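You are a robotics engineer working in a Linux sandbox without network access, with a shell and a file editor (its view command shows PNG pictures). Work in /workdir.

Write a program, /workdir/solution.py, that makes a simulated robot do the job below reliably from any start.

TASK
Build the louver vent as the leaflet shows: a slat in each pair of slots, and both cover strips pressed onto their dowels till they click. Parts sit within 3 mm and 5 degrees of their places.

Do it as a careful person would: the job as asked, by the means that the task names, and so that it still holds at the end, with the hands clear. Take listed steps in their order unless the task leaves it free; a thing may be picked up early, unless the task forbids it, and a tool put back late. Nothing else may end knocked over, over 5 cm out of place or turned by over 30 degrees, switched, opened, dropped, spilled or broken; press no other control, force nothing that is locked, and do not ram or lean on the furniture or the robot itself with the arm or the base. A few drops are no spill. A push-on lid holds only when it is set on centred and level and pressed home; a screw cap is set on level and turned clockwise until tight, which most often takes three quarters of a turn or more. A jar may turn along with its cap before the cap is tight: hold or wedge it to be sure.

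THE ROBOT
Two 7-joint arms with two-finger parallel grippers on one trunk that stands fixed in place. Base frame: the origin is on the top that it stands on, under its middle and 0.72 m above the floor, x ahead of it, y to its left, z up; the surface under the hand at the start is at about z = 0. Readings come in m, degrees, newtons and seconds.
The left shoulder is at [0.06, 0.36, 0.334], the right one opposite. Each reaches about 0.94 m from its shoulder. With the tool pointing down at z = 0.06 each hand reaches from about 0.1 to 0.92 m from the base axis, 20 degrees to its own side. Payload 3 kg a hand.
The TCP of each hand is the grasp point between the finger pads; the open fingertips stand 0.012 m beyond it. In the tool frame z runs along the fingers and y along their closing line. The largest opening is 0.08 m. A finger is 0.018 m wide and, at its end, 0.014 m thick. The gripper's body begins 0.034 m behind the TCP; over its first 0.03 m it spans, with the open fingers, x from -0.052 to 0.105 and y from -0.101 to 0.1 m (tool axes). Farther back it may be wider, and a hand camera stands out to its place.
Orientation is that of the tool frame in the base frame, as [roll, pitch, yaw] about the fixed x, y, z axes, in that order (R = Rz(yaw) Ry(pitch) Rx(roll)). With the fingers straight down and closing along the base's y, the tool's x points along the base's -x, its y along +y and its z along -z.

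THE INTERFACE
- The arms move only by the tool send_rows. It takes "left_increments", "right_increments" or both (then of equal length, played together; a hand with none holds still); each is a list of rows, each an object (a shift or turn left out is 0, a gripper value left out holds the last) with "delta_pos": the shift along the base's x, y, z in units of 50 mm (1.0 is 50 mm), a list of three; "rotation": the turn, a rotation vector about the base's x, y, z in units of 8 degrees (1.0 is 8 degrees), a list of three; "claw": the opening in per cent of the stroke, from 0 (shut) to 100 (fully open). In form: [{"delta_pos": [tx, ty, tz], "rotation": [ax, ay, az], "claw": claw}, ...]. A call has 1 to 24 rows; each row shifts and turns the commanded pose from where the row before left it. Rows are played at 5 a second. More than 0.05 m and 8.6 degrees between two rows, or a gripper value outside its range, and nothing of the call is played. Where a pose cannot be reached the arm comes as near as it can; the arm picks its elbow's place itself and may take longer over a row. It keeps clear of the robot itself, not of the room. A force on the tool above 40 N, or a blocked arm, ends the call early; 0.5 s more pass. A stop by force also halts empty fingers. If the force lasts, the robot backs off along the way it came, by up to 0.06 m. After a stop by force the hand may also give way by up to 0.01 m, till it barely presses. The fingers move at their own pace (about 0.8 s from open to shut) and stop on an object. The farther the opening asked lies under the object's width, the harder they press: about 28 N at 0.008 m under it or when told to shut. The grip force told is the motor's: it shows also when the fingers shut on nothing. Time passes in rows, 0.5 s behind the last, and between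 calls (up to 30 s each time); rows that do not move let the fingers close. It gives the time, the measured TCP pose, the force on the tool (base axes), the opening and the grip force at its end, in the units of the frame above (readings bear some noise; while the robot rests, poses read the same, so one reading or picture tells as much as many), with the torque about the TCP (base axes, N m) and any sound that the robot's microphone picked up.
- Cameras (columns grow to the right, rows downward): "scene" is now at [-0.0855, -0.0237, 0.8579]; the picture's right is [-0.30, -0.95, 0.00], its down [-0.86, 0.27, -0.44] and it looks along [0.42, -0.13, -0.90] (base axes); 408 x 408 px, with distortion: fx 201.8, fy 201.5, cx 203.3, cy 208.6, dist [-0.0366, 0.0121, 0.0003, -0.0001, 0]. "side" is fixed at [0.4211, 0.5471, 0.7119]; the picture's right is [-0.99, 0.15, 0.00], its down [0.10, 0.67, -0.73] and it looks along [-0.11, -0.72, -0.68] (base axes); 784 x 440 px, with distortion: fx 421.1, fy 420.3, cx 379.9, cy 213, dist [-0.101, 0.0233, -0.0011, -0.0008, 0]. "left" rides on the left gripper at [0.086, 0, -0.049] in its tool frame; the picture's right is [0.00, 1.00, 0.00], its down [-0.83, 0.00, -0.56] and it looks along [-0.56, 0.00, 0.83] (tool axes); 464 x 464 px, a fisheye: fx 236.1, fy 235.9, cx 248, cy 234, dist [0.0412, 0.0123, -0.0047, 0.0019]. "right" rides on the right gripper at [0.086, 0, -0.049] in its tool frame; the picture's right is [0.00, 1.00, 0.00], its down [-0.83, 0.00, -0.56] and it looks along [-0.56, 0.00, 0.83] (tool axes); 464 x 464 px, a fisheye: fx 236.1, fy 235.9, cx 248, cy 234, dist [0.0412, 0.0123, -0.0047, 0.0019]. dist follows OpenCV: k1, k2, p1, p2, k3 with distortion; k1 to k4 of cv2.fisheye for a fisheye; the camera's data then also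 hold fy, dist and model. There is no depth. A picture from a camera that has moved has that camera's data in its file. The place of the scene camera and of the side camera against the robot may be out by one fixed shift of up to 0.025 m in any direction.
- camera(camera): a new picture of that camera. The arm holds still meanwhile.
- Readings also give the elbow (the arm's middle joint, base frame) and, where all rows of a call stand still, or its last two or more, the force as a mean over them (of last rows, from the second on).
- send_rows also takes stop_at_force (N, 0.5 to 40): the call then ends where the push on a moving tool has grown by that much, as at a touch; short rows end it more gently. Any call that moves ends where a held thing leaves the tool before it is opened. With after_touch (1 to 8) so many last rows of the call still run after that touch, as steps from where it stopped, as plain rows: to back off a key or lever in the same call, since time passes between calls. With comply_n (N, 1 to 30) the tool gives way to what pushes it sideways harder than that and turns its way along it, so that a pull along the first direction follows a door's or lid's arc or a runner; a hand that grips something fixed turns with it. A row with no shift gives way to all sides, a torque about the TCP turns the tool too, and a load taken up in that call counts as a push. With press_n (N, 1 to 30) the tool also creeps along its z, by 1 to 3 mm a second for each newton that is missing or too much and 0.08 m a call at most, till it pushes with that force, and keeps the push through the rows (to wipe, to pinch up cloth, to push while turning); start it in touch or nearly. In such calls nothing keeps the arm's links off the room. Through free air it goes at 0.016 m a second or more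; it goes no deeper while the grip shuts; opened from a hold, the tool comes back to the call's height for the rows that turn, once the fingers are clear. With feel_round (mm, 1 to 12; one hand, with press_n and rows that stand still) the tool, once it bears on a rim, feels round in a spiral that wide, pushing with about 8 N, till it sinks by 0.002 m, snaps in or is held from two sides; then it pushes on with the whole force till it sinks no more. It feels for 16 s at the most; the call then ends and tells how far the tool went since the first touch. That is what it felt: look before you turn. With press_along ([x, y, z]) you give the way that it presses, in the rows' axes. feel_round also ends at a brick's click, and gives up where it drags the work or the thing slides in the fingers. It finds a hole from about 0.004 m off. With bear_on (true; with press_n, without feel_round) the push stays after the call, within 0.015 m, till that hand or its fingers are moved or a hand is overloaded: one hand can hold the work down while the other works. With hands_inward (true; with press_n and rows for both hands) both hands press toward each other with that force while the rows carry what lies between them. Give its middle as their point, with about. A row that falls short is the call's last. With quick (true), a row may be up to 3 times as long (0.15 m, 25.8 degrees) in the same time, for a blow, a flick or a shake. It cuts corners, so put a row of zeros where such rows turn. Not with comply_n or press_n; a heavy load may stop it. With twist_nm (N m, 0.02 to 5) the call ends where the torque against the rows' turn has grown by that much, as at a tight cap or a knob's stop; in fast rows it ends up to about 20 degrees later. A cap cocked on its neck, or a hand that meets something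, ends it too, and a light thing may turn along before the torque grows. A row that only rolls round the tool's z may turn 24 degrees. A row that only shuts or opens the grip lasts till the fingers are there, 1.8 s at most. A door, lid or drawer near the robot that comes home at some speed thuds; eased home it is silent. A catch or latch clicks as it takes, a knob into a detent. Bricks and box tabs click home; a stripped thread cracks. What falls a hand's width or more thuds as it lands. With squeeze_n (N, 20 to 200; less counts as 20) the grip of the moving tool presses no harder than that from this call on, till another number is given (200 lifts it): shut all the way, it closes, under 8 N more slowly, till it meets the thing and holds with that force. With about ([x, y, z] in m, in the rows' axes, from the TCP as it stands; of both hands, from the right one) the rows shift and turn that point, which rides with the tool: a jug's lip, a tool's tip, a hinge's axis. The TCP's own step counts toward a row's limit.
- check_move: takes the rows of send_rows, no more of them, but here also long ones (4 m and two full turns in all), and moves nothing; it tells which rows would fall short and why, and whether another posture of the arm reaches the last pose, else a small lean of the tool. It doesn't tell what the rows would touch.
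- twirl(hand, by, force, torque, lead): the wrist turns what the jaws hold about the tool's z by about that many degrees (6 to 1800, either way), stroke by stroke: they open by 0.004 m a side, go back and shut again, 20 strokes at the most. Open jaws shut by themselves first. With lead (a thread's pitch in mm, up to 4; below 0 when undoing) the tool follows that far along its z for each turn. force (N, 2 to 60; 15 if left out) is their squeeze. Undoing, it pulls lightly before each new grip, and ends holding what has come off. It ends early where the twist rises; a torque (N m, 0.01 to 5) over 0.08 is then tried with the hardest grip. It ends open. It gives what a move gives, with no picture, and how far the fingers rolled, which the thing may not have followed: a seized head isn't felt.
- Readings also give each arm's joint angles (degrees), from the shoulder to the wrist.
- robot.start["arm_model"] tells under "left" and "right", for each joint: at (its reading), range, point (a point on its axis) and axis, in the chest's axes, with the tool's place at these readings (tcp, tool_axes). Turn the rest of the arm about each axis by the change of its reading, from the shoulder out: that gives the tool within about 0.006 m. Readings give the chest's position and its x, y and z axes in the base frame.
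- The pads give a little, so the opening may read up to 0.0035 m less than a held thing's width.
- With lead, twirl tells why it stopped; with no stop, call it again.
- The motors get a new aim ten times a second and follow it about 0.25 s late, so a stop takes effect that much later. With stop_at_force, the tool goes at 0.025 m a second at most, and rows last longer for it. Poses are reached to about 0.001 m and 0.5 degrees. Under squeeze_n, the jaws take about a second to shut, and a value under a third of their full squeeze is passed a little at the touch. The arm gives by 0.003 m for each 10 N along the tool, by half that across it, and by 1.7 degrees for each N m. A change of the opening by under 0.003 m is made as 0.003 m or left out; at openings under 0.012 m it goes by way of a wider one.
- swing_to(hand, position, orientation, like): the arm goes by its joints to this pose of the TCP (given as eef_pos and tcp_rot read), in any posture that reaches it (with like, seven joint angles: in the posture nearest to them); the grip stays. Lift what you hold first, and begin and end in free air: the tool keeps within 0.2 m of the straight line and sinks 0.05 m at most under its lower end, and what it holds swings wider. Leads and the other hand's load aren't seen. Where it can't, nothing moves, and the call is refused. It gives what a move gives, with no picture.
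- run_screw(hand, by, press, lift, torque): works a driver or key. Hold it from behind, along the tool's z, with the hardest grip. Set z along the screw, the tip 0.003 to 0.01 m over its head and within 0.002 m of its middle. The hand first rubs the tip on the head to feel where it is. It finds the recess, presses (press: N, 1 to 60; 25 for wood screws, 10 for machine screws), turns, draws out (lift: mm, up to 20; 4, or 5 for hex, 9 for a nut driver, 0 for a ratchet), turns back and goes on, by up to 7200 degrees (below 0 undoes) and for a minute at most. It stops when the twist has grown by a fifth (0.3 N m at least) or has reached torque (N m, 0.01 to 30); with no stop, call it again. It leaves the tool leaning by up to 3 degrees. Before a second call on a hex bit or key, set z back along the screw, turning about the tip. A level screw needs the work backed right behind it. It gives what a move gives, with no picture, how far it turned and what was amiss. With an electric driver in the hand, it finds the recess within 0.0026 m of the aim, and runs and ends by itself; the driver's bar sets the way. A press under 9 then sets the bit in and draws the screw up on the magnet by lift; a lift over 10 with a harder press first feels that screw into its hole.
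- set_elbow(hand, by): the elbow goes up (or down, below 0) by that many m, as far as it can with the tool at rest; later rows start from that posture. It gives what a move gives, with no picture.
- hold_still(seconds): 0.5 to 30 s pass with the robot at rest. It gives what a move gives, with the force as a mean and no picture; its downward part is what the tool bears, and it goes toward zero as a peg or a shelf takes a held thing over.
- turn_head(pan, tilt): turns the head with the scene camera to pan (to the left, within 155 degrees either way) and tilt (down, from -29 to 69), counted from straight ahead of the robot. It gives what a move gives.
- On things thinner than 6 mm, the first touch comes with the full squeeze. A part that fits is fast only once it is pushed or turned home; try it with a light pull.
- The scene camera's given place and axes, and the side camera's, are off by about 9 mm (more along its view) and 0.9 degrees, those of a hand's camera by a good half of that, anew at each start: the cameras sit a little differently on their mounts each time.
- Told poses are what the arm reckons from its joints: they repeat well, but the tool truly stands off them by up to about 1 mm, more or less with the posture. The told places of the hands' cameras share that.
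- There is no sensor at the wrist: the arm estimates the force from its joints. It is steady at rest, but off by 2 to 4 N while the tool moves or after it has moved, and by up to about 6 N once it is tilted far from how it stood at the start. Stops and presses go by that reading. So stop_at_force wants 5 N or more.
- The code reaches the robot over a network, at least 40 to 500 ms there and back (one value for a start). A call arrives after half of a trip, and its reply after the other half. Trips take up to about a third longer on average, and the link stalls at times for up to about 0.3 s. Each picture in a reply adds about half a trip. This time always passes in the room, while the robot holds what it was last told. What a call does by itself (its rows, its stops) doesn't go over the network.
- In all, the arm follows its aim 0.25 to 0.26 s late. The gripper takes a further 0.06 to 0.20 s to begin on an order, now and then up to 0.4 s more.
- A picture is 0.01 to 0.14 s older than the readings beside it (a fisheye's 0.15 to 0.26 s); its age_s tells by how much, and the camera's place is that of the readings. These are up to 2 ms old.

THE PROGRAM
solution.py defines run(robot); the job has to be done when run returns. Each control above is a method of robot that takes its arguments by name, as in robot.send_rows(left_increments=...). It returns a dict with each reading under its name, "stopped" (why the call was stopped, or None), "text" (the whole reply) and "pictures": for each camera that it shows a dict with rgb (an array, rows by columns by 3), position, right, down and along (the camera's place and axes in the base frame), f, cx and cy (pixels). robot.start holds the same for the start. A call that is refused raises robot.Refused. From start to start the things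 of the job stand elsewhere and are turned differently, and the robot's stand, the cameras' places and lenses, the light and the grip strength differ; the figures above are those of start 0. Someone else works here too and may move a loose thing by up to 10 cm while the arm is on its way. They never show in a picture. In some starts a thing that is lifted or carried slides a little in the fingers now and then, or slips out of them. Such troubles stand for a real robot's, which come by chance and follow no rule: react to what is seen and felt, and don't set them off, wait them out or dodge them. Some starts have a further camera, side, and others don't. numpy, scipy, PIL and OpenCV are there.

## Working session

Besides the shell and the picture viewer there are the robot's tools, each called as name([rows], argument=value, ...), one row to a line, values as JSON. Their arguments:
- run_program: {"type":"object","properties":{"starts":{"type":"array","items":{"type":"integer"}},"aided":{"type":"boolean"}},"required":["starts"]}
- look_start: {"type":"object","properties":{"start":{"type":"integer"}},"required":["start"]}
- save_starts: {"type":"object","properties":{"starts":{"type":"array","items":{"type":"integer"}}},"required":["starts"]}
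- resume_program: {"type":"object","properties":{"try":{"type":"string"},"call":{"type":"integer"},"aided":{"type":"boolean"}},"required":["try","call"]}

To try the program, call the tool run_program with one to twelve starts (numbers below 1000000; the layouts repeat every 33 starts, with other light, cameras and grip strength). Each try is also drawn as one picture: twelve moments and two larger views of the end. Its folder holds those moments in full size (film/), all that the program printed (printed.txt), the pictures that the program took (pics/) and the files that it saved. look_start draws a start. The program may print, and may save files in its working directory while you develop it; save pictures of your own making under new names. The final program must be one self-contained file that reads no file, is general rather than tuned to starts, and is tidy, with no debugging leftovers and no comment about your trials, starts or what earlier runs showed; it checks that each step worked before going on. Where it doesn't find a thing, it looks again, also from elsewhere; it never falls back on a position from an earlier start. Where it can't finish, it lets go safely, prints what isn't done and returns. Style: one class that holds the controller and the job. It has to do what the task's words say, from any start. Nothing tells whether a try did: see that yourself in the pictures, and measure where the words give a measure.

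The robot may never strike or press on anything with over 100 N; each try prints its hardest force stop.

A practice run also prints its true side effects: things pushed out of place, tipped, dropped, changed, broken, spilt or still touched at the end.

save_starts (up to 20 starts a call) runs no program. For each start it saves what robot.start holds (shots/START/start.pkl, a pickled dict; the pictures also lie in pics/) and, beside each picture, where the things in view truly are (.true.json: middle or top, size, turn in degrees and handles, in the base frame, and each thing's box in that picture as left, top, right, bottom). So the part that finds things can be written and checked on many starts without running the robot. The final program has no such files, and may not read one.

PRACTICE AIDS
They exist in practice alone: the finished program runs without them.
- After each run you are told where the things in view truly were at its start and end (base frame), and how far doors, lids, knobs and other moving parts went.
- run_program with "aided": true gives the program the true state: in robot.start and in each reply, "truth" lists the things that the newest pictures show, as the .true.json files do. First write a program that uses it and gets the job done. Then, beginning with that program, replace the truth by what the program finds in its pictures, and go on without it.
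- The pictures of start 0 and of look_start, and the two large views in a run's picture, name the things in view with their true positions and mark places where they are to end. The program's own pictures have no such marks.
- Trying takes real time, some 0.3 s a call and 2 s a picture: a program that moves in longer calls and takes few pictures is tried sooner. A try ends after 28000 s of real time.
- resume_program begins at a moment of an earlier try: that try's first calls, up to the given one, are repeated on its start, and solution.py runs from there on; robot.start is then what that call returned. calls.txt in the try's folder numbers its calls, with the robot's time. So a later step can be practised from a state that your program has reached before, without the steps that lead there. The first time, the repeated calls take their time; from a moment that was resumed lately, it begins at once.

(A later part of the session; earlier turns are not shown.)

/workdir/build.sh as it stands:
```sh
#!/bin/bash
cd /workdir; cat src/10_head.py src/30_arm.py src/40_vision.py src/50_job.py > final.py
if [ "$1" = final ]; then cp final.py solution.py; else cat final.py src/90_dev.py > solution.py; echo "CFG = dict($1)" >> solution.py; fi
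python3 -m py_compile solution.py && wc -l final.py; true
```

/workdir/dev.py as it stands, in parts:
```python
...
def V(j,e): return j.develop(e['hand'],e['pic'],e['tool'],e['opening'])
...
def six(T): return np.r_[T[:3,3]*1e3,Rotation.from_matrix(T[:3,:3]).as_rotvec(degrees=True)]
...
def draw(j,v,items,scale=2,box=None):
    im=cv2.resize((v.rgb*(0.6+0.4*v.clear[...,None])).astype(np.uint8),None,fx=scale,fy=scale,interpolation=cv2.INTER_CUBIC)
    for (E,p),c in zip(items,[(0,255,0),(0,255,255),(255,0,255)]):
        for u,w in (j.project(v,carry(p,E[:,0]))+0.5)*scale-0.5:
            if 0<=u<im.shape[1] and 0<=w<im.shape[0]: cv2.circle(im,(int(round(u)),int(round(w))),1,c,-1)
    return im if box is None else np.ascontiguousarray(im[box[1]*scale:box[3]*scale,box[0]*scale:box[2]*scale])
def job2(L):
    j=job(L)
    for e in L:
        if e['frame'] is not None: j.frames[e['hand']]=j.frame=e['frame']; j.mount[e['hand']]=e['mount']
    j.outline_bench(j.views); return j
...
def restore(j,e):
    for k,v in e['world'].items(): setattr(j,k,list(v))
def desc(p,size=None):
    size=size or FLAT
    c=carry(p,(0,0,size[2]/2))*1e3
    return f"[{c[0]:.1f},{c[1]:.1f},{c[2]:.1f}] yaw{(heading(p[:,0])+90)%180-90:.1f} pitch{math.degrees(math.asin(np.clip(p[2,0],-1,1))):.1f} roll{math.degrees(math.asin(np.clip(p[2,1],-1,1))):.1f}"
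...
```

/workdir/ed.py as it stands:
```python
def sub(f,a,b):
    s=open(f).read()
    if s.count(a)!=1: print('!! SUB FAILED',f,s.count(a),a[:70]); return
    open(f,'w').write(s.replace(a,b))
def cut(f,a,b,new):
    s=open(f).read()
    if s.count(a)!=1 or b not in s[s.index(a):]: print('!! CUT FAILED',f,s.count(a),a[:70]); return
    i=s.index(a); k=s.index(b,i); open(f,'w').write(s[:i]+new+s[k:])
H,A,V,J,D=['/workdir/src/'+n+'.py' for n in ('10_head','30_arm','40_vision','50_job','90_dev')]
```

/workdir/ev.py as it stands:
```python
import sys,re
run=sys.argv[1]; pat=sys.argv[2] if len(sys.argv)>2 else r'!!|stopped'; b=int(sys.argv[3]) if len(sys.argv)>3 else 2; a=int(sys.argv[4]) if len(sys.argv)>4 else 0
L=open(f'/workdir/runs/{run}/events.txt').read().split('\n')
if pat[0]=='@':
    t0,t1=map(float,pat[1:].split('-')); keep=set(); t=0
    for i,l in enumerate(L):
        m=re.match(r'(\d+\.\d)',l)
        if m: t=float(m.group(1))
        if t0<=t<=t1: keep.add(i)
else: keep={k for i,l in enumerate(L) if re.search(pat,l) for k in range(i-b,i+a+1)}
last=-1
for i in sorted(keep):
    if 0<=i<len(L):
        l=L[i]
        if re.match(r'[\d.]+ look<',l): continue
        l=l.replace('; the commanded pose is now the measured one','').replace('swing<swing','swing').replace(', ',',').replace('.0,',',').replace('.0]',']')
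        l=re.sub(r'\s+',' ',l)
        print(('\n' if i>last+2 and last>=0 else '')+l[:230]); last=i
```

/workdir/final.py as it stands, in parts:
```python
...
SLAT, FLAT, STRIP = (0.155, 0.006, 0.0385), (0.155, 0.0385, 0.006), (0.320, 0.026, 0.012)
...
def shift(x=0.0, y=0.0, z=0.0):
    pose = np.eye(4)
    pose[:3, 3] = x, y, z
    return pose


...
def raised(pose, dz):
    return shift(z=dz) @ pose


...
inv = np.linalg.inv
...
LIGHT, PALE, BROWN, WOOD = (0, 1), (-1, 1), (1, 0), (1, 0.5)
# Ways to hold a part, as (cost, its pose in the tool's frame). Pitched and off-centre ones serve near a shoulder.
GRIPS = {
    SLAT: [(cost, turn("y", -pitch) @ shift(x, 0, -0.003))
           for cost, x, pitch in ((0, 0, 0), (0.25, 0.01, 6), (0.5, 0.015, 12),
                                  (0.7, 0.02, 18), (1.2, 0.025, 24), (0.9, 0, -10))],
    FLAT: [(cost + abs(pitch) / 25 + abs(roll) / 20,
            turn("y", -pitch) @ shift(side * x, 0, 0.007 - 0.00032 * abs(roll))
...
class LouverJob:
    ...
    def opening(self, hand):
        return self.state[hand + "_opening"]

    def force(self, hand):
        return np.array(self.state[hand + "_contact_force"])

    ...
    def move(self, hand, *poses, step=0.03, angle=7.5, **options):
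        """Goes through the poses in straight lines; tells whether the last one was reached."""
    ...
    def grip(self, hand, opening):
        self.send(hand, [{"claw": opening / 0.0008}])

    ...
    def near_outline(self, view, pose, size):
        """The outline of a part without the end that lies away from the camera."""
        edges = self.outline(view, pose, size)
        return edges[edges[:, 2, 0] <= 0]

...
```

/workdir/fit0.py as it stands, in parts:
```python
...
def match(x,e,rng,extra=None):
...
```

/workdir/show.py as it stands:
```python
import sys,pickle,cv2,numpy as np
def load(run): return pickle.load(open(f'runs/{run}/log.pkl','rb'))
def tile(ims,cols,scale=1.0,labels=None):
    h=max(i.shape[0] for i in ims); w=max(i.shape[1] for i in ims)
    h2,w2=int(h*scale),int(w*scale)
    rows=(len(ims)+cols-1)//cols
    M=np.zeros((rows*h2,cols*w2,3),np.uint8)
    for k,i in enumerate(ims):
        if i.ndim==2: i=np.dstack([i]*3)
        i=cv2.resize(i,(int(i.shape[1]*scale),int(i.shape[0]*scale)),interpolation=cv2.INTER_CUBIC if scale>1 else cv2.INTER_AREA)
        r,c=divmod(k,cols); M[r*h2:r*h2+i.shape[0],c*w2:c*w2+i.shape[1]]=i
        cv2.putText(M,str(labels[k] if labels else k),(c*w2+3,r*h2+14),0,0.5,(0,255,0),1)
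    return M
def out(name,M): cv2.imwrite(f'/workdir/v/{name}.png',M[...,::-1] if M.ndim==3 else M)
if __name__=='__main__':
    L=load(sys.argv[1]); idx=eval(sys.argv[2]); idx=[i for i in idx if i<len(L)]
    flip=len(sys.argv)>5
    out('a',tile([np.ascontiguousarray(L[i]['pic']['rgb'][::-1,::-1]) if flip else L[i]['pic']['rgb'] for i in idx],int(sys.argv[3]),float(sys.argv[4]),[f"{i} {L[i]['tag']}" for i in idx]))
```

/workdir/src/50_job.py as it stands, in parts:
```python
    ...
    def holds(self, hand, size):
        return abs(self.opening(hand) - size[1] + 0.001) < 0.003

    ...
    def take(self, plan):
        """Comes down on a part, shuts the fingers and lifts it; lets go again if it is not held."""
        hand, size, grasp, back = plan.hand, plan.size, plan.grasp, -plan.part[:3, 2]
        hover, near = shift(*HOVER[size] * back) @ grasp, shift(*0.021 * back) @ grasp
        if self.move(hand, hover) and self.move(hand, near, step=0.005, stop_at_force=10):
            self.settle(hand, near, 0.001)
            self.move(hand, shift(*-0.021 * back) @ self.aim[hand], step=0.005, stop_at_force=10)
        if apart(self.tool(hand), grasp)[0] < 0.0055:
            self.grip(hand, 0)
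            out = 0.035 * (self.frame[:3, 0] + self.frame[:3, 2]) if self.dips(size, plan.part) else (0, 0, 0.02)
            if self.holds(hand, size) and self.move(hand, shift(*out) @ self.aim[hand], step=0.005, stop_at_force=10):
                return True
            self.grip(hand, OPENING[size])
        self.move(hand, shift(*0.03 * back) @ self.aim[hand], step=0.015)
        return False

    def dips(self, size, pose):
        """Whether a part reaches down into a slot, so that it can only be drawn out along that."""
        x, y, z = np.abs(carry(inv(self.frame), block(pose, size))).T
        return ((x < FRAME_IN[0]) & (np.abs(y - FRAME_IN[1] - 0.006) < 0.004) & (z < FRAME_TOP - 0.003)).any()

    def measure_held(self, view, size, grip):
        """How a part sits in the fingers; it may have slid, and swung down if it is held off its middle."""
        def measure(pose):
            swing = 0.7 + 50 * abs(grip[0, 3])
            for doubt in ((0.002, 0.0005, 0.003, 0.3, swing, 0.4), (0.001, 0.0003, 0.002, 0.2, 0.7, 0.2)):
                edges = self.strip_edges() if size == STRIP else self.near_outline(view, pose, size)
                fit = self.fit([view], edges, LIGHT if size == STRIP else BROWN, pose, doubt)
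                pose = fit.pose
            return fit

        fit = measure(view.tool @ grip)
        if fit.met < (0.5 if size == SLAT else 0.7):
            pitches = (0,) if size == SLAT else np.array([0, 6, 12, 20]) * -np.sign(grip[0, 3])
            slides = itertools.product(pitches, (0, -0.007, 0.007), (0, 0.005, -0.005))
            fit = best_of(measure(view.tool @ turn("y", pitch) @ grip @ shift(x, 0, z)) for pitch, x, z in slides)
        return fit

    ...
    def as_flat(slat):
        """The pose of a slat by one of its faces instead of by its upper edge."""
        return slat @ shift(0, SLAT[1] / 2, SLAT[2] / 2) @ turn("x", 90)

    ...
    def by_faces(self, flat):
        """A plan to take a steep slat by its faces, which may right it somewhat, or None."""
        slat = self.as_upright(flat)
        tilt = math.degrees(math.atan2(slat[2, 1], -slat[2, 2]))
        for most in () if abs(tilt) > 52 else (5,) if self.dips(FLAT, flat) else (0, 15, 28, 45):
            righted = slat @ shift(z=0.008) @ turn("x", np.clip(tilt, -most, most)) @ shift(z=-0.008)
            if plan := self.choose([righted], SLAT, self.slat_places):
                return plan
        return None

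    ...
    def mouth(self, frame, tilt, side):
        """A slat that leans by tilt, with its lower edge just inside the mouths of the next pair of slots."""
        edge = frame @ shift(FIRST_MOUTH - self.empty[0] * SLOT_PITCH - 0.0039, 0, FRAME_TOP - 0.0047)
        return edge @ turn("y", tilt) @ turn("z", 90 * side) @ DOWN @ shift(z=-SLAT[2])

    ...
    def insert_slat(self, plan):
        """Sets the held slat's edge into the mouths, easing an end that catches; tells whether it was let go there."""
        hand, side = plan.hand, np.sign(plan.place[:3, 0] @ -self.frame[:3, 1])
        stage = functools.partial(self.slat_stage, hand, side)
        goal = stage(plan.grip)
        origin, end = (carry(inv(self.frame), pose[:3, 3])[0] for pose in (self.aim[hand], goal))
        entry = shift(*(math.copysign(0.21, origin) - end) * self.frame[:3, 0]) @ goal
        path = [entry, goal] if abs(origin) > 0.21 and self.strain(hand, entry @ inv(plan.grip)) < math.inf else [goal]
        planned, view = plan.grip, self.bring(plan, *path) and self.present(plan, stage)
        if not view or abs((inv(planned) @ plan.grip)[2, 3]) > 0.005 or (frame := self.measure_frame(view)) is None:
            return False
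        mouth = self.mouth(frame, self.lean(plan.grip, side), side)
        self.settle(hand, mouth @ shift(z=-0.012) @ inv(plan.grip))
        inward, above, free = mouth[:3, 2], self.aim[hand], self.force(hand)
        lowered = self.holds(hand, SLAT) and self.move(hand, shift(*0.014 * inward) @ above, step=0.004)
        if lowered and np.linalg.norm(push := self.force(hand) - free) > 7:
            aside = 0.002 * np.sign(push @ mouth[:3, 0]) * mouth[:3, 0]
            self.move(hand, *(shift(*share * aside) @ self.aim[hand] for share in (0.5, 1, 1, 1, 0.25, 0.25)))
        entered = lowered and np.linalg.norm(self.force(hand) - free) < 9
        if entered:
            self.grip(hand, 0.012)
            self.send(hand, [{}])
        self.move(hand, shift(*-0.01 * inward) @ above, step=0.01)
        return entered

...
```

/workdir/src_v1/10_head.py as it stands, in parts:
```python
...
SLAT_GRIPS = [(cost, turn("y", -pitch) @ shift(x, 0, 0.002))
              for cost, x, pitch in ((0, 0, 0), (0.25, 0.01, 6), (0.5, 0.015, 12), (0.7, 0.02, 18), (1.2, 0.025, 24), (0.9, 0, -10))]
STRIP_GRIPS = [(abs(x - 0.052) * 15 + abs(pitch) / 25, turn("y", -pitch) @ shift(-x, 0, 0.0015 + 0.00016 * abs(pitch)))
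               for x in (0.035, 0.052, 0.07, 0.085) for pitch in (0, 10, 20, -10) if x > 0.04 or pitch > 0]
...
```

```bash
cd /workdir; cat > q51.py <<'E'
import re,glob,sys,numpy as np
from scipy.spatial.transform import Rotation as R
np.set_printoptions(suppress=True,precision=1,linewidth=200)
rows=[]
def P(l):
    m=re.findall(r'\[([-\d., ]+)\]',l); return [np.array(eval(x)) for x in m[:4]]
for f in sorted(sum((glob.glob(f'runs/{p}*/events.txt') for p in sys.argv[1:]),[])):
    A=open(f).read().split('\n')
    I=[i for i,l in enumerate(A) if re.match(r'[\d.]+ \S+ [lr] \[',l)]
    for n,(i,k) in enumerate(zip(I,I[1:])):
        a,b=A[i],A[k]
        if 'settle<insert_slat' in a and ' move<insert_slat' in b:
            pa,pb=P(a),P(b); M=R.from_euler('xyz',pa[1],degrees=True).as_matrix()
            d=(pb[0]-pa[0])@M; F=(pb[2]-pa[2])@M
            ns=sum('settle<insert_slat' in A[I[n-q]] for q in range(4))
            nxt=[]
            for l in A[k+1:k+30]:
                if '<fetch' in l or 'look_round' in l: break
                nxt.append(l)
            t='\n'.join(nxt)
            g=[l for l in nxt if ' grip<insert_slat' in l]
            Fr=(pb[2]-P(g[0])[2])@M if g else F*np.nan
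            res=('WEDGE ' if 'slat_is_home x' in t else '')+('ABORT ' if 'insert_slat x' in t else '')+('PUSH ' if t.count('slat_is_home l')+t.count('slat_is_home r')>0 and t.count('look#')>1 else '')+('wiggle ' if ' move<insert_slat' in A[I[n+2]] and g else '')
            forced=any('forced' in l for l in A[max(i-12,0):k+3])
            rows.append((f.split('/')[1],a.split()[0],a.split()[2],d,F,Fr,ns,res,forced))
rows=[r for r in rows if not r[8]]
print(len(rows))
F=np.array([r[4] for r in rows]); n=np.linalg.norm(F,axis=1)
print(np.histogram(n,[0,1,2,3,4,5,6,7,8,9,10,11,13,20,50])[0])
print('x',np.histogram(abs(F[:,0]),[0,1,2,3,4,5,6,50])[0],'y',np.histogram(abs(F[:,1]),[0,1,2,3,4,5,6,50])[0],'z',np.histogram(-F[:,2],[-9,0,1,2,3,4,5,6,50])[0])
print('settles',np.bincount([r[6] for r in rows]))
for r in rows:
    if -r[4][2]>4 or r[7]: print(*r[:3],'d',r[3],'F',r[4],'Frel',r[5],r[6],r[7])
E
python3 q51.py 039 041 036
```

```text
224
[20 66 64 38  9  9  3  1  2  4  1  3  4  0]
x [129  67  20   2   1   2   3] y [99 86 23  8  4  1  3] z [40 71 43 28 13  7  6 16]
settles [  0  41  25   8 150]
039_start101 508.1 l d [-4.6  0.3  9.8] F [-1.9 -2.9 -7.5] Frel [-0.6 -4.3 -6.9] 1 wiggle 
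039_start102 77.8 l d [ 0.1  0.3 13.5] F [-0.8 -0.6 -0.2] Frel [-0.4 -0.1  0.2] 1 WEDGE 
039_start102 437.0 l d [-1.4 -0.  13.3] F [-1.9  0.3 -5.2] Frel [-0.9 -0.7 -3. ] 4 
039_start103 443.8 l d [-1.3 -0.3 13.1] F [ 2.2  1.5 -4.2] Frel [ 0.7  0.8 -3.5] 3 
039_start104 256.9 l d [-0.6  0.3 11.7] F [-2.7 -3.  -8.1] Frel [-2.8 -5.5 -6.4] 4 wiggle 
039_start105 368.9 r d [0.5 0.5 9.1] F [  5.6   0.8 -14.1] Frel [nan nan nan] 4 ABORT 
039_start107 379.4 r d [-3.4 -0.  11.2] F [ 7.1 -1.  -6.8] Frel [ 4.8  0.7 -6.4] 4 wiggle 
039_start108 155.8 r d [-0.1  0.4 13.3] F [-0.9 -1.5 -0.9] Frel [-1.3  0.6 -0.5] 4 PUSH 
039_start108 305.3 r d [-0.6 -0.3 10.1] F [  6.5   1.3 -11.7] Frel [nan nan nan] 4 ABORT 
039_start109 251.2 r d [-0.1 -0.1 12.5] F [ 1.1  0.6 -6.2] Frel [ 2.4  2.5 -4.2] 3 
039_start110 201.2 r d [ 0.8  0.3 10.6] F [ 4.3 -1.8 -8.5] Frel [ 3.8  1.6 -7.6] 1 wiggle 
039_start111 206.1 l d [ 0.1  0.2 12.2] F [ 2.5 -0.3 -4.1] Frel [ 2.2  1.2 -2.5] 4 
039_start111 309.6 l d [ 0.1 -0.5 12.6] F [ 0.3 -1.6 -5.5] Frel [ 1.1  1.  -4.4] 4 
041_start100 342.3 l d [ 0.3 -0.1 12.3] F [ 1.   1.3 -4.2] Frel [ 0.7  2.7 -4. ] 4 
041_start102 114.8 l d [0.3 0.1 9. ] F [ 1.1  1.9 -7.4] Frel [ 0.2  1.3 -7.7] 2 wiggle 
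041_start102 183.0 r d [ 0.   0.8 13.1] F [ 1.1 -0.4 -4.1] Frel [ 0.1  0.1 -3.6] 4 
041_start102 359.4 l d [-0.8  0.8 10.6] F [ 5.4  2.1 -8.5] Frel [ 4.7  0.4 -9.4] 3 wiggle 
041_start103 297.2 l d [-0.8 -0.1 11.7] F [-2.1 -0.8 -5.9] Frel [-3.3  0.8 -4.6] 4 WEDGE 
041_start103 791.2 l d [-0.4 -0.9  8.3] F [ -2.4  -5.1 -11.1] Frel [nan nan nan] 4 ABORT 
041_start103 886.1 l d [ 1.1 -0.8  8.8] F [ -0.7  -6.1 -12.6] Frel [nan nan nan] 4 ABORT 
041_start103 980.0 l d [-1.   1.  10.6] F [ 1.6  4.4 -8.1] Frel [nan nan nan] 4 ABORT 
041_start103 1068.6 l d [-1.3  0.4  8.4] F [ 0.7  7.1 -8.8] Frel [nan nan nan] 1 ABORT 
041_start103 1162.9 l d [-0.7  1.1  6.7] F [  1.    7.3 -16.8] Frel [nan nan nan] 4 ABORT 
041_start103 1250.4 l d [ 0.1  1.  10.5] F [ 0.4  3.  -7.9] Frel [ 0.5  4.9 -7.8] 2 WEDGE wiggle 
041_start105 120.4 r d [-0.6 -0.1 13.3] F [-0.  -0.6 -5. ] Frel [ 1.   0.8 -3.3] 4 
041_start105 154.4 r d [ 0.  -0.4 13.1] F [ 0.1 -1.2 -4.1] Frel [ 0.3 -0.8 -3.9] 4 
041_start105 263.6 l d [-0.4 -0.1 11.6] F [-0.   2.3 -5.5] Frel [-2.   2.9 -4.5] 4 WEDGE 
041_start106 242.2 l d [-0.4 -0.5  9.7] F [  6.3   3.9 -10.6] Frel [ 5.   7.7 -9.8] 4 wiggle 
041_start107 415.5 r d [-4.7 -0.5 11.9] F [ 0.3 -0.9 -2.7] Frel [ 0.8 -1.  -4.1] 4 PUSH 
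041_start108 319.8 r d [-1.1  0.5 11.6] F [ 2.8 -1.8 -5.3] Frel [ 4.4 -0.6 -5.9] 1 
041_start111 202.6 l d [-0.2 -0.2 13. ] F [-0.4 -1.2 -5.1] Frel [ 1.3 -0.1 -3.6] 4 
041_start111 319.3 l d [ 0.2  0.6 13.1] F [-0.3 -1.9 -4.8] Frel [-0.7  0.7 -3.4] 4 
```

```bash
cd /workdir; cp -r src src_bak10; cat > e67.py <<'E'
from ed import *
sub(H,'''           for cost, x, pitch in ((0, 0, 0), (0.25, 0.01, 6), (0.5, 0.015, 12),
                                  (0.7, 0.02, 18), (1.2, 0.025, 24), (0.9, 0, -10))],''','''           for cost, x, pitch in ((0, 0, 0), (0.25, 0.01, 6), (0.5, 0.015, 12), (0.7, 0.02, 18), (1.2, 0.025, 24),
                                  (0.9, 0, -10), (4, -0.03, -8), (5, -0.05, -16), (6, 0.05, 16))],''')
sub(H,'''# Ways to hold a part, as (cost, its pose in the tool's frame). Pitched and off-centre ones serve near a shoulder.''',
'''# Ways to hold a part, as (cost, its pose in the tool's frame).
# Pitched and off-centre ones serve near a shoulder, and where only one end of a part stands out.''')
sub(J,'''            out = 0.035 * (self.frame[:3, 0] + self.frame[:3, 2]) if self.dips(size, plan.part) else (0, 0, 0.02)
            if self.holds(hand, size) and self.move(hand, shift(*out) @ self.aim[hand], step=0.005, stop_at_force=10):
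                return True
''','''            if self.dips(size, plan.part) and self.opening(hand) > 0.003:
                along_slot = 0.035 * (self.frame[:3, 0] + self.frame[:3, 2])
                free = self.move(hand, shift(*along_slot) @ self.aim[hand], step=0.005, stop_at_force=20)
            else:
                lifted = raised(self.aim[hand], 0.02)
                free = self.holds(hand, size) and self.move(hand, lifted, step=0.005, stop_at_force=10)
            if free and self.holds(hand, size):
                return True
''')
sub(J,'''        for most in () if abs(tilt) > 52 else (5,) if self.dips(FLAT, flat) else (0, 15, 28, 45):''','''        for most in (5, 15, 25, 45) if abs(tilt) < 52 else ():''')
sub(J,'''        if lowered and np.linalg.norm(push := self.force(hand) - free) > 7:
            aside = 0.002 * np.sign(push @ mouth[:3, 0]) * mouth[:3, 0]
            self.move(hand, *(shift(*share * aside) @ self.aim[hand] for share in (0.5, 1, 1, 1, 0.25, 0.25)))
''','''        if lowered and (push := self.force(hand) - free) @ inward < -4:
            aside, deeper = math.copysign(0.0018, push @ mouth[:3, 0]) * mouth[:3, 0], shift(*0.0005 * inward)
            shares = -0.5, -1, -1, -1, 0, 1, 1, 1, 0.25, 0.25
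            self.move(hand, *(shift(*share * aside) @ deeper @ self.aim[hand] for share in shares))
''')
E
python3 e67.py; python3 lint.py; cat > q52.py <<'E'
from dev import *
import time
L=load('041_start103'); j=job2(L); j.state=L[36]['state']
for k in (36,40,44,60,128,132):
    e=L[k]; restore(j,e); flat=e['stray'][2]; t=time.time()
    p=j.by_faces(flat)
    print(k,desc(flat),None if p is None else (p.hand,round(p.cost,1),six(p.grip).round(0),np.round(Rotation.from_matrix(p.grasp[:3,:3]).as_euler('xyz',degrees=True)),np.round(p.grasp[:3,3]*1e3),desc(j.as_flat(p.part))),round(time.time()-t,1))
E
python3 q52.py; cat res.py
```

```text
unknown attrs set() unused methods {'run', '__init__'}
unused top [] long 0
36 [444.2,59.4,45.8] yaw-1.0 pitch4.1 roll-46.5 ('left', np.float64(0.0), array([ 0.,  0., -3.,  0.,  0.,  0.]), array([152.,  -4., 179.]), array([445.,  49.,  58.]), '[444.1,57.0,44.1] yaw-1.0 pitch4.1 roll-61.4') 0.0
40 [443.7,66.0,39.6] yaw3.0 pitch9.8 roll-46.0 ('left', np.float64(1.7), array([10.,  0., -2.,  0., -6.,  0.]), array([-152.,    4.,    0.]), array([437.,  56.,  54.]), '[443.5,63.6,37.9] yaw3.0 pitch9.8 roll-60.3') 0.0
44 [443.2,71.8,32.4] yaw8.7 pitch14.4 roll-40.2 ('left', np.float64(5.7), array([-49.,   0.,  11.,   0.,  16.,   0.]), array([ 158.,    0., -178.]), array([400.,  55.,  57.]), '[443.1,67.8,29.7] yaw8.7 pitch14.4 roll-62.9') 0.0
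60 [443.0,72.5,33.1] yaw9.0 pitch14.4 roll-41.5 ('left', np.float64(6.8), array([-49.,   0.,  11.,   0.,  16.,   0.]), array([ 149.,   -1., -179.]), array([400.,  55.,  57.]), '[442.9,70.2,31.3] yaw9.0 pitch14.4 roll-55.4') 0.0
128 [444.2,58.8,43.5] yaw-3.5 pitch6.7 roll47.7 ('left', np.float64(0.1), array([ 0.,  0., -3.,  0.,  0.,  0.]), array([153.,   7., 176.]), array([442.,  49.,  56.]), '[444.3,56.3,41.9] yaw-3.5 pitch6.7 roll-62.4') 0.0
132 [445.8,69.0,33.7] yaw-11.9 pitch15.4 roll44.3 ('left', np.float64(3.6), array([ 24.,   0.,   7.,   0., -24.,   0.]), array([152.,  -6., 179.]), array([464.,  55.,  52.]), '[445.7,66.6,32.0] yaw-11.9 pitch15.4 roll-57.9') 0.0
# res.py RUN k 'cfg': dev solution that goes on from look k of a run; prints the call to resume at
from dev import *
import base64,subprocess,re
run,k=sys.argv[1],int(sys.argv[2]); L=load(run); j=job2(L); e=L[k]
snap=dict(e['world']); snap.update(lost=e['lost'],frame=j.frame,frames=j.frames,mount=j.mount,bench=j.bench,leaflet=j.leaflet,bench_colour=j.bench_colour,arm={h:vars(a) for h,a in j.arm.items()},state=e['state'])
subprocess.run(['./build.sh',sys.argv[3]+f",parent='{run}'"])
open('solution.py','a').write(f"SNAP = {base64.b64encode(pickle.dumps(snap))!r}\n")
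calls=[l.split() for l in open(f'runs/{run}/calls.txt') if re.match(r'\d+ ',l)]
c=min((c for c in calls if c[3]=='send_rows'),key=lambda c:abs(float(c[1])-e['state']['clock'])); print('resume',run,'call',c, e['tag'])
```

```bash
cd /workdir; python3 res.py 041_start103 33 'limit=160'
```

```text
1469 final.py
resume 041_start103 call ['251', '309.9', 's', 'send_rows'] look_round
```

resume_program(try="041_start103", call=251)

```text
start 103: the program ran to its end; ended at 477 s after 125 calls; force stops 0; side effects: none; picture: runs/042_start103/film.png
truly, at the start (base frame, m): louver slat middle [0.486, 0.457, 0.031], turned -90.0 degrees; louver slat middle [0.486, 0.417, 0.031], turned -90.0 degrees; louver slat middle [0.486, 0.377, 0.031], turned -90.0 degrees; louver slat middle [0.486, 0.337, 0.031], turned -90.0 degrees; louver slat middle [0.349, -0.263, 0.031], turned -116.0 degrees; louver slat middle [0.332, -0.299, 0.031], turned -116.0 degrees; louver slat middle [0.314, -0.335, 0.031], turned -116.0 degrees; louver slat middle [0.297, -0.371, 0.031], turned -116.0 degrees; louver slat middle [0.28, -0.407, 0.031], turned -116.0 degrees; cover strip middle [0.135, 0.073, 0.006], turned 68.0 degrees; cover strip middle [0.251, 0.025, 0.006], turned -93.0 degrees; leaflet middle [0.687, 0.097, 0.133], turned -87.0 degrees; slat stand middle [0.314, -0.335, 0.012], turned -26.0 degrees; slat stand middle [0.486, 0.397, 0.012], turned 0.0 degrees; folding rule middle [0.73, -0.45, 0.017], turned -80.0 degrees; spring clamp middle [0.751, 0.486, 0.012], turned -98.0 degrees
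truly, at the end (base frame, m): louver slat middle [0.445, 0.076, 0.02], turned 90.0 degrees; louver slat middle [0.445, 0.048, 0.02], turned -90.0 degrees; louver slat middle [0.444, 0.02, 0.02], turned -90.0 degrees; louver slat middle [0.444, -0.008, 0.02], turned -90.0 degrees; louver slat middle [0.444, -0.092, 0.02], turned -90.0 degrees; louver slat middle [0.445, -0.064, 0.02], turned -90.0 degrees; louver slat middle [0.445, -0.036, 0.02], turned -90.0 degrees; louver slat middle [0.445, 0.104, 0.02], turned -90.0 degrees; louver slat middle [0.28, -0.407, 0.031], turned -116.0 degrees; cover strip middle [0.135, 0.073, 0.006], turned 68.0 degrees; cover strip middle [0.251, 0.025, 0.006], turned -93.0 degrees
Not finished, time.
1 slats and 2 cover strips are not in place.
empty [8] covers 0 forced 0 360s insert_slat x; 460s swing failed left [ 0.279 -0.405  0.125]; 463s swing failed left [ 0.279 -0.405  0.125]; 463s travel x
```

```bash
cd /workdir; python3 ev.py 042_start103 @325-470 | cut -c1-200 | grep -v "swing<travel<look_round\|move<travel<look_round\|move<withdraw<travel\|look<look_round\|look#.*look_round" | head -75
```

```text
!! stray#3
341.2 grip<fetch<fetch_or_drag l [504.8,-32.1,160.2] [-179.9,-19.9,180] F=[0.2,1.3,-0.2] o=0.0264 q=[37,28,1,104,13,65,31] 
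344.3 swing<travel<fetch l [444.3,30.8,125.1] [152.8,-4.3,178.9] F=[1.3,-0.8,-0.1] o=0.0264 q=[45,23,1,119,-19,62,56] 
345.5 move<travel<fetch l [447.3,30.8,94.1] [152.4,-4.3,178.9] F=[-0.3,-1.9,1.5] o=0.0264 q=[45,27,0,118,-20,60,57] 
346.3 move<take<fetch l [447,30.7,94.3] [152.5,-4.3,178.9] F=[-0.3,-1.9,1.5] o=0.0264 q=[45,26,0,118,-19,60,57] 
347.8 move<take<fetch l [445.7,39.6,77.7] [152.4,-4.3,178.9] F=[1.1,0.2,0] o=0.0264 q=[45,28,0,119,-20,57,57] 
349.0 move<settle<take l [445.7,39.6,78] [152.5,-4.3,178.9] F=[0.8,-0.2,0.6] o=0.0264 q=[45,28,0,119,-20,57,57] 
350.6 move<take<fetch l [445,49.6,58.6] [152.4,-4.3,178.9] F=[1.1,0.7,1.1] o=0.0264 q=[44,29,0,121,-21,54,58] 
351.8 grip<take<fetch l [445.4,50.3,60.3] [151.8,-4.3,179.1] F=[0.4,1.6,5.9] o=0.0068 q=[44,29,-1,120,-21,55,58] 
354.4 move<take<fetch l [444.9,13.8,94.2] [152.5,-4.3,178.9] F=[0.3,-1.1,0.5] o=0.0053 q=[46,28,1,116,-19,61,58] 
355.5 move<withdraw<bring l [444.5,13.7,105.2] [152.4,-4.3,178.9] F=[1.3,1,0.2] o=0.0053 q=[46,27,1,116,-19,62,57] 
356.5 move<sweep<<genexpr> l [444.5,45.8,105.4] [149.9,0.2,-179.9] F=[-0.2,0.3,-0.5] o=0.0053 q=[47,24,-1,121,-24,60,62] 
357.3 move<bring<insert_slat l [444.7,45.5,85.3] [149.9,0.1,-179.8] F=[-0.2,-0.5,-1.1] o=0.0053 q=[47,26,-1,121,-24,58,63] 
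358.2 look#4 present left
 fit n=112 met=0.38 [ 2.3 0.1 -0.5] [-0. 0.2 -0.4]
 fit n=112 met=0.37 [ 0. 0.1 -0.2] [-0. 0. -0.1]
 fit n=112 met=0.38 [ 2.3 0.1 -0.5] [-0. 0.2 -0.4]
359.5 move<present<insert_slat l [446.2,48.8,81.2] [152.8,0.8,179.6] F=[-3.1,-0.5,5.7] o=0.0053 q=[46,25,-1,123,-24,53,62] 
360.3 look#5 present left
 fit n=112 met=0.38 [-0.4 -0.1 0.9] [ 0. 0. -0.5]
 fit n=112 met=0.34 [-0. 0. 0.5] [-0. 0. -0.1]
 fit n=112 met=0.38 [-0.4 -0.1 0.9] [ 0. 0. -0.5]
!! insert_slat x
361.9 move<withdraw<bring l [444.8,49.9,105.1] [153,0.2,179.6] F=[1.5,0.4,-0.5] o=0.0053 q=[45,22,-1,124,-23,56,61] 
365.6 move<sweep<<genexpr> l [356.8,18.5,104.9] [179.9,0.8,89.5] F=[0.6,0.1,-0.5] o=0.0053 q=[26,11,22,147,-9,23,-35] 
366.4 move<bring<lay_down l [356.8,18.9,101.7] [179.9,0.8,89] F=[0,-0.8,0.3] o=0.0053 q=[26,11,22,147,-9,22,-36] 
367.6 move<settle<lay_down l [356.9,18.8,101.5] [179.9,0.8,89] F=[-0.6,0.7,1] o=0.0053 q=[26,11,22,147,-10,22,-36] 
368.9 move<settle<lay_down l [357.1,19.1,101.4] [179.9,0.3,89] F=[0.5,-0.3,1] o=0.0053 q=[26,11,21,147,-10,23,-35] 
370.1 move<settle<lay_down l [356.9,19.4,101.2] [179.9,0.8,89.5] F=[0.3,-1.1,1.3] o=0.0053 q=[26,11,22,147,-9,22,-35] 
371.3 move<settle<lay_down l [357.2,19.1,101.5] [179.9,0.3,89] F=[1.3,-1.2,1] o=0.0053 q=[26,11,22,147,-10,23,-35] 
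373.0 move<lay_down<build_slats l [357.3,19.2,87.6] [-180,0.3,89] F=[-0.8,1,0.6] o=0.0053 q=[27,14,20,146,-13,21,-33] ["stopped in row 5 (left hand): the force on the tool changed by as much as was as
374.2 grip<lay_down<build_slats l [357.3,19.2,87.6] [179.9,0.3,89] F=[-0.7,1,0.8] o=0.0262 q=[27,14,20,146,-13,21,-33] 
375.5 move<withdraw<look_round l [356.8,19.3,124.5] [-179.6,0.5,89] F=[-0.9,1.1,0.6] o=0.0262 q=[24,7,24,147,-5,26,-39] 
376.7 grip<look_round<find_stray l [356.7,19.3,124.3] [-179.6,0.5,89] F=[-0.8,1,0.7] o=0.0796 q=[24,7,24,147,-5,26,-39] 
!! stray#9
398.6 grip<fetch<fetch_or_drag l [417.7,-89.1,160.4] [-179.9,-20,180] F=[-0.2,0.3,1] o=0.0264 q=[46,24,2,110,16,60,38] 
401.3 swing<travel<fetch l [357.8,18,125.1] [-179.9,-1.4,88.8] F=[0.1,0.4,0.1] o=0.0264 q=[45,7,4,146,-3,28,-40] 
402.3 move<travel<fetch l [357.8,17.6,112] [-179.8,-1.5,89] F=[0.8,-0.4,1.5] o=0.0264 q=[45,9,4,146,-3,26,-39] 
403.1 move<take<fetch l [357.7,17.7,111.5] [-179.8,-1.5,88.9] F=[0.7,0.3,1.9] o=0.0264 q=[45,9,4,146,-3,26,-39] 
404.6 move<take<fetch l [357.6,18.3,93] [-179.8,-1.5,89] F=[1,0.5,1.5] o=0.0264 q=[45,12,3,146,-4,24,-39] 
405.8 move<settle<take l [357.6,18.2,93.1] [-179.9,-1.5,88.9] F=[1.3,0.7,1.5] o=0.0264 q=[45,12,4,145,-4,24,-39] 
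407.4 move<take<fetch l [357.6,19.1,72.1] [-179.8,-1.5,88.9] F=[1.1,-0.2,0.6] o=0.0264 q=[45,16,3,145,-5,21,-38] 
408.4 grip<take<fetch l [357.6,19.1,72.2] [-179.9,-1.5,88.9] F=[1.4,-0.3,0.6] o=0.0055 q=[45,16,3,145,-5,21,-38] 
410.2 move<take<fetch l [358.3,18.9,91.8] [-179.9,-1.5,88.9] F=[0.9,0.6,-0.8] o=0.0053 q=[45,12,4,146,-4,24,-39] 
411.2 move<withdraw<bring l [358.1,19.4,104.9] [-179.9,-1.5,88.9] F=[1.3,-0.5,-0.9] o=0.0053 q=[45,10,4,146,-4,25,-39] 
414.8 move<sweep<<genexpr> l [444.4,45.8,104.9] [-149.9,-0.3,0.2] F=[0.3,-1.2,0] o=0.0053 q=[39,24,7,121,-27,61,-115] 
415.6 move<bring<insert_slat l [444.4,45.4,85.9] [-150,0.2,-0.2] F=[0.7,0.2,-1.5] o=0.0053 q=[39,26,7,121,-28,59,-115] 
416.5 look#10 present left
 fit n=112 met=0.90 [0.5 0.1 1.3] [-0. -0.3 0. ]
 fit n=112 met=0.90 [ 0.1 -0. -0.1] [-0. -0.2 0. ]
 fit n=390 met=0.90 [ 0.8 -0.3 0.2] [-0.1 0.1 0.1]
417.9 move<settle<insert_slat l [444.2,39,73.8] [-149,-0.3,-0.2] F=[0.4,-0.2,0.4] o=0.0053 q=[40,29,6,119,-28,59,-113] 
419.3 move<insert_slat<build_slats l [443.5,46,62.2] [-149,-0.3,-0.2] F=[0.7,-0.8,-0.3] o=0.0053 q=[41,29,4,120,-28,57,-114] 
420.9 grip<insert_slat<build_slats l [443.5,45.7,61.9] [-149.1,-0.3,-0.2] F=[1.1,-1.8,-0.9] o=0.0125 q=[41,30,4,120,-28,57,-113] 
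421.7 insert_slat<build_slats<run l [443.5,45.7,61.9] [-149.1,-0.3,-0.2] F=[1,-1.8,-0.9] o=0.0125 q=[41,30,4,120,-28,57,-113] 
422.9 move<insert_slat<build_slats l [443.5,34,82.9] [-149,-0.3,-0.2] F=[0.7,0.3,-0.7] o=0.0123 q=[42,28,5,118,-27,60,-114] 
424.1 move<slat_is_home<build_slats l [443.5,73.8,125.8] [-149.2,-0.3,-0.3] F=[0.6,0.3,-0.2] o=0.0123 q=[39,19,5,125,-27,61,-118] 
424.9 look#11 slat_is_home left
 fit n=390 met=0.60 [ 0.5 -0.2 0. ] [-0.1 0.1 -0. ]
426.3 grip<fetch<fetch_slat l [443.7,73.7,125.6] [-149,-0.3,-0.2] F=[0.5,0.2,-0.2] o=0.0264 q=[39,19,5,125,-27,61,-118] 
428.9 swing<travel<fetch l [319,-368.6,125.2] [-179.9,0.1,-26.7] F=[1.1,0.3,-0.4] o=0.0264 q=[69,56,2,62,-2,62,-136] 
430.1 move<travel<fetch l [297.7,-367.2,88.1] [-179.9,0.1,-27.1] F=[1.1,0.2,0.3] o=0.0264 q=[70,57,3,66,-3,57,-134] 
430.9 look#12 fetch left
 fit n=124 met=0.54 [-2.1 -0.2 -0.1] [-0. -0. 0.3]
 fit n=124 met=0.57 [ 4.2 -0.2 0. ] [-0. 0. 0.3]
 fit n=124 met=0.00 [-0.2 -0.2 -0. ] [-0. 0. 0.2]
432.0 move<take<fetch l [296.6,-370.2,87.8] [-179.9,0.1,-25.7] F=[0.9,1.1,0] o=0.0264 q=[70,58,3,64,-3,58,-133] 
433.4 move<take<fetch l [296.9,-370.4,68.8] [-180,0.1,-25.7] F=[-0.9,0.8,0.4] o=0.0264 q=[70,60,3,64,-3,56,-132] 
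434.7 move<settle<take l [296.8,-370.3,68.7] [-180,0.1,-25.7] F=[0.9,-0.1,0.6] o=0.0264 q=[70,60,3,64,-3,56,-132] 
436.3 move<take<fetch l [296.9,-370.5,47.9] [-180,0.1,-25.7] F=[2.4,-0.9,0] o=0.0264 q=[70,62,3,63,-3,55,-132] 
437.5 grip<take<fetch l [296.9,-370.5,47.9] [-180,0.1,-25.7] F=[2.4,-1,0.1] o=0.0055 q=[70,62,3,63,-3,55,-132] 
439.1 move<take<fetch l [296.8,-370.1,67.8] [-180,0.1,-25.7] F=[1,-1.2,0.6] o=0.0053 q=[70,60,3,64,-3,56,-132] 
440.4 move<withdraw<bring l [318.9,-371.3,105.6] [180,0.2,-25.8] F=[-1,-0.5,0.2] o=0.0053 q=[68,59,4,61,-4,61,-134] 
442.6 move<sweep<<genexpr> l [444.7,-188,105.3] [-150.2,0.1,-0.1] F=[1.7,-1.3,0.9] o=0.0053 q=[65,55,-9,66,-8,85,-119] 
445.0 move<sweep<<genexpr> l [444.9,74.4,105.2] [-150.1,0,-0.1] F=[0.7,-1.2,0.6] o=0.0053 q=[60,22,-17,126,-18,55,-124] 
```

```bash
cd /workdir; cat > q53.py <<'E'
from dev import *
L=load('042_start103'); j=job2(load('041_start103')); j.mount['left']=L[4]['mount']
ims=[draw(j,V(j,L[k]),[(f[0],f[2]) for f in [max(L[k]['fits'],key=lambda f:f[3])]],scale=2) for k in (4,5)]
out('a',tile(ims,2))
E
python3 q53.py
```

```text
(no output)
```

View /workdir/v/a.png

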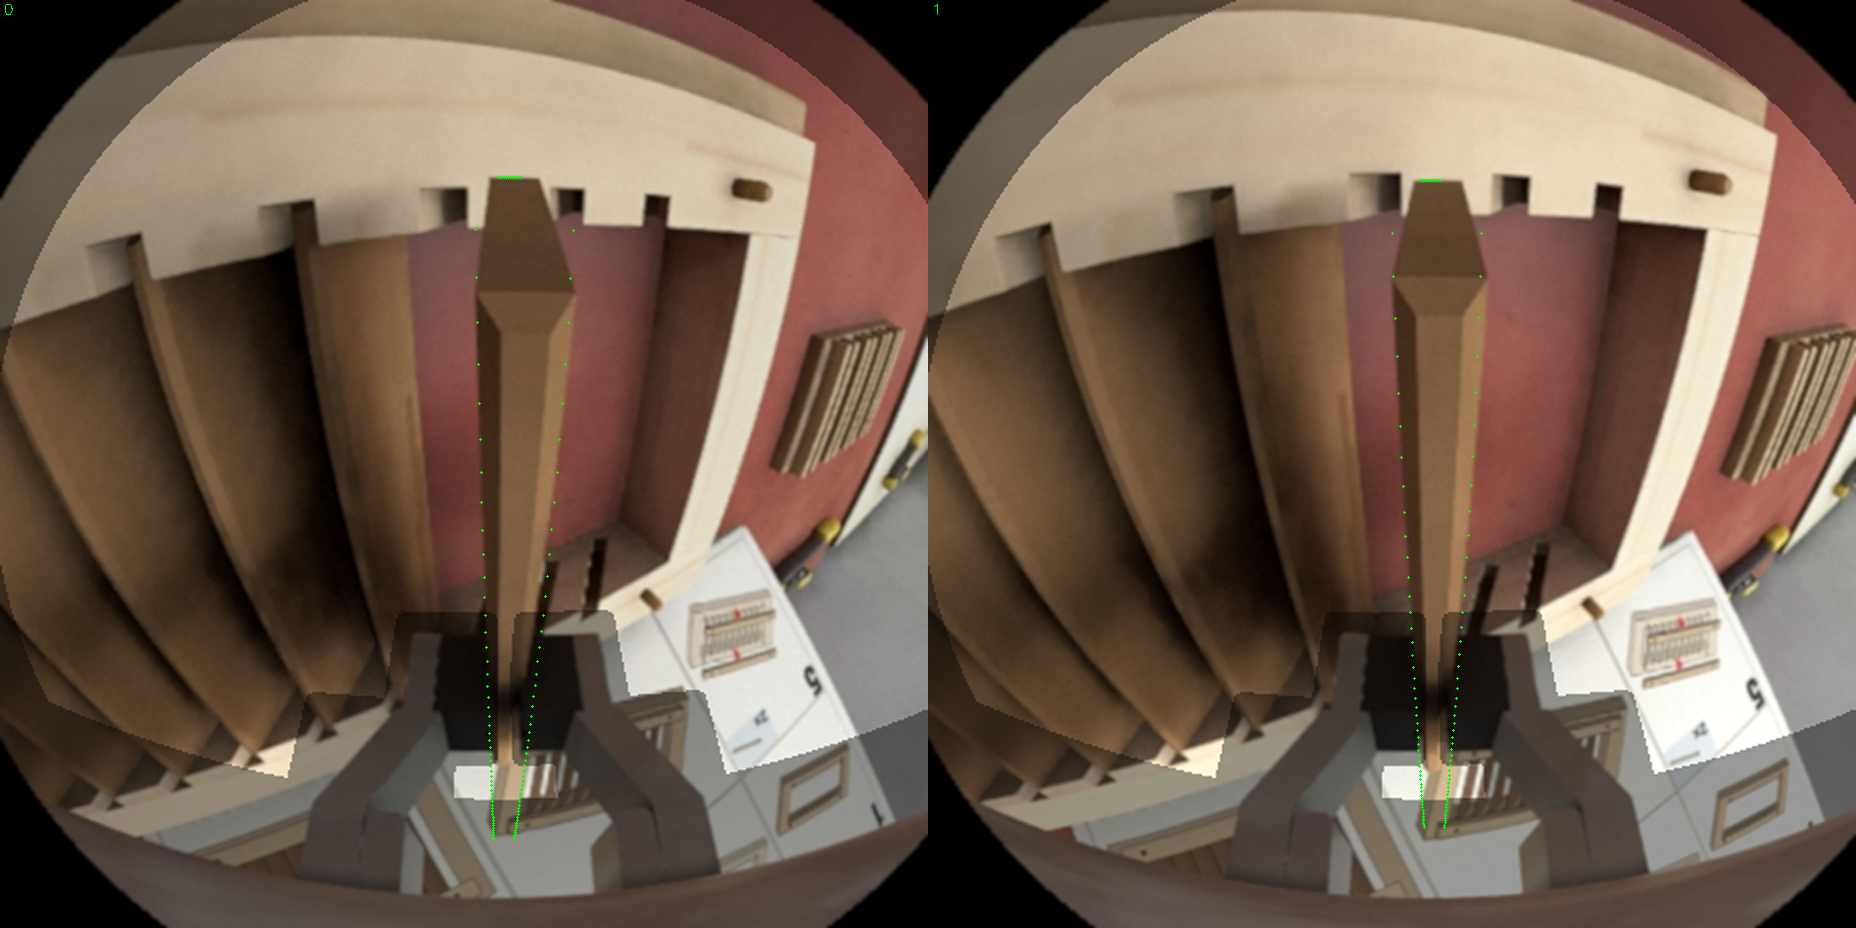

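```bash
cd /workdir; cat > e68.py <<'E'
from ed import *
sub(J,'''pitches = (0,) if size == SLAT else np.array([0, 6, 12, 20]) * -np.sign(grip[0, 3])''','''pitches = (0, 5, -5, 10, -10, 15, -15) if size == SLAT else np.array([0, 6, 12, 20]) * -np.sign(grip[0, 3])''')
sub(J,'''"""How a part sits in the fingers; it may have slid, and swung down if it is held off its middle."""''','''"""How a part sits in the fingers; it may have slid, and swung round by its weight or as it was drawn out."""''')
E
python3 e68.py; cat > q54.py <<'E'
from dev import *
L=load('042_start103'); j=job2(load('041_start103')); j.mount['left']=L[4]['mount']
ims=[]
for k in (4,5):
    v=V(j,L[k]); f=j.measure_held(v,SLAT,GRIPS[SLAT][0][1]); print(f.met,six(inv(v.tool)@f.pose))
    ims.append(draw(j,v,[(j.near_outline(v,f.pose,SLAT),f.pose)],scale=2))
out('a',tile(ims,2))
# past slat views whose first fit was poor
import glob
for r in sorted(glob.glob('runs/03[2-9]_*')+glob.glob('runs/041_*')):
    r=r.split('/')[1]
    try: M=load(r)
    except Exception: continue
    ks=[k for k,e in enumerate(M) if e['tag']=='present' and len(e['fits'])>3 and len(e['fits'][0][0])==112 and e['opening']<0.01]
    if not ks: continue
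    try: i=job2(M)
    except Exception as x: print(r,x); continue
    for k in ks:
        e=M[k]; i.mount[e['hand']]=e['mount']; v=V(i,e); g=inv(v.tool)@e['fits'][0][1]
        old=max((f for f in e['fits'] if len(f[0])==112),key=lambda f:f[3]); f=i.measure_held(v,SLAT,g)
        print(r,k,'old',round(old[3],2),six(inv(e['fits'][0][1])@old[2]).round(1),'new',round(f.met,2),six(inv(e['fits'][0][1])@f.pose).round(1))
E
python3 q54.py
```

```text
0.8181818181818182 [-2.93 -0.07 -0.24  0.01 10.34  0.07]
0.9411764705882353 [-3.    0.11  0.45 -0.06  9.6  -0.66]
033_start15 81 old 0.8 [-3.3  0.6  5.7 -0.1  5.1  0. ] new 0.66 [-0.4  0.5  0.1 -0.1 -0.2  0.1]
033_start22 54 old 0.9 [-3.5  0.3  6.6 -0.1  5.1 -0.2] new 0.68 [-0.8 -0.   1.6 -0.1  0.2  0.1]
033_start24 13 old 0.83 [-8.   0.2  3.2  0.   4.6  0.1] new 0.68 [-0.3  0.2 -0.7 -0.   0.6  0.2]
033_start24 14 old 0.86 [ 5.  -0.   1.9 -0.   0.7  0. ] new 0.58 [-0.2  0.   0.3 -0.  -0.  -0. ]
```

```bash
cd /workdir; python3 lint.py; python3 res.py 041_start103 45 'limit=170'
```

```text
unknown attrs set() unused methods {'run', '__init__'}
unused top [] long 0
1469 final.py
resume 041_start103 call ['330', '450.5', 's', 'send_rows'] look_round
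```

resume_program(try="041_start103", call=330)

```text
start 103: the program ran to its end; ended at 632 s after 131 calls; force stops 0; side effects: none; picture: runs/043_start103/film.png
truly, at the start (base frame, m): louver slat middle [0.486, 0.457, 0.031], turned -90.0 degrees; louver slat middle [0.486, 0.417, 0.031], turned -90.0 degrees; louver slat middle [0.486, 0.377, 0.031], turned -90.0 degrees; louver slat middle [0.486, 0.337, 0.031], turned -90.0 degrees; louver slat middle [0.349, -0.263, 0.031], turned -116.0 degrees; louver slat middle [0.332, -0.299, 0.031], turned -116.0 degrees; louver slat middle [0.314, -0.335, 0.031], turned -116.0 degrees; louver slat middle [0.297, -0.371, 0.031], turned -116.0 degrees; louver slat middle [0.28, -0.407, 0.031], turned -116.0 degrees; cover strip middle [0.135, 0.073, 0.006], turned 68.0 degrees; cover strip middle [0.251, 0.025, 0.006], turned -93.0 degrees; leaflet middle [0.687, 0.097, 0.133], turned -87.0 degrees; slat stand middle [0.314, -0.335, 0.012], turned -26.0 degrees; slat stand middle [0.486, 0.397, 0.012], turned 0.0 degrees; folding rule middle [0.73, -0.45, 0.017], turned -80.0 degrees; spring clamp middle [0.751, 0.486, 0.012], turned -98.0 degrees
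truly, at the end (base frame, m): louver slat middle [0.444, 0.076, 0.02], turned -90.0 degrees; louver slat middle [0.445, 0.048, 0.02], turned -90.0 degrees; louver slat middle [0.445, 0.02, 0.02], turned -90.0 degrees; louver slat middle [0.444, -0.008, 0.02], turned -90.0 degrees; louver slat middle [0.445, -0.092, 0.02], turned -90.0 degrees; louver slat middle [0.445, -0.064, 0.02], turned -90.0 degrees; louver slat middle [0.445, -0.036, 0.02], turned -90.0 degrees; louver slat middle [0.444, 0.104, 0.02], turned -90.0 degrees; louver slat middle [0.279, -0.406, 0.031], turned -116.0 degrees; cover strip middle [0.135, 0.073, 0.006], turned 68.0 degrees; cover strip middle [0.251, 0.025, 0.006], turned -93.0 degrees
Not finished, time.
1 slats and 2 cover strips are not in place.
empty [8] covers 0 forced 0 500s take x; 621s swing failed left [ 0.279 -0.404  0.125]; 624s swing failed left [ 0.279 -0.404  0.125]; 624s travel x
```

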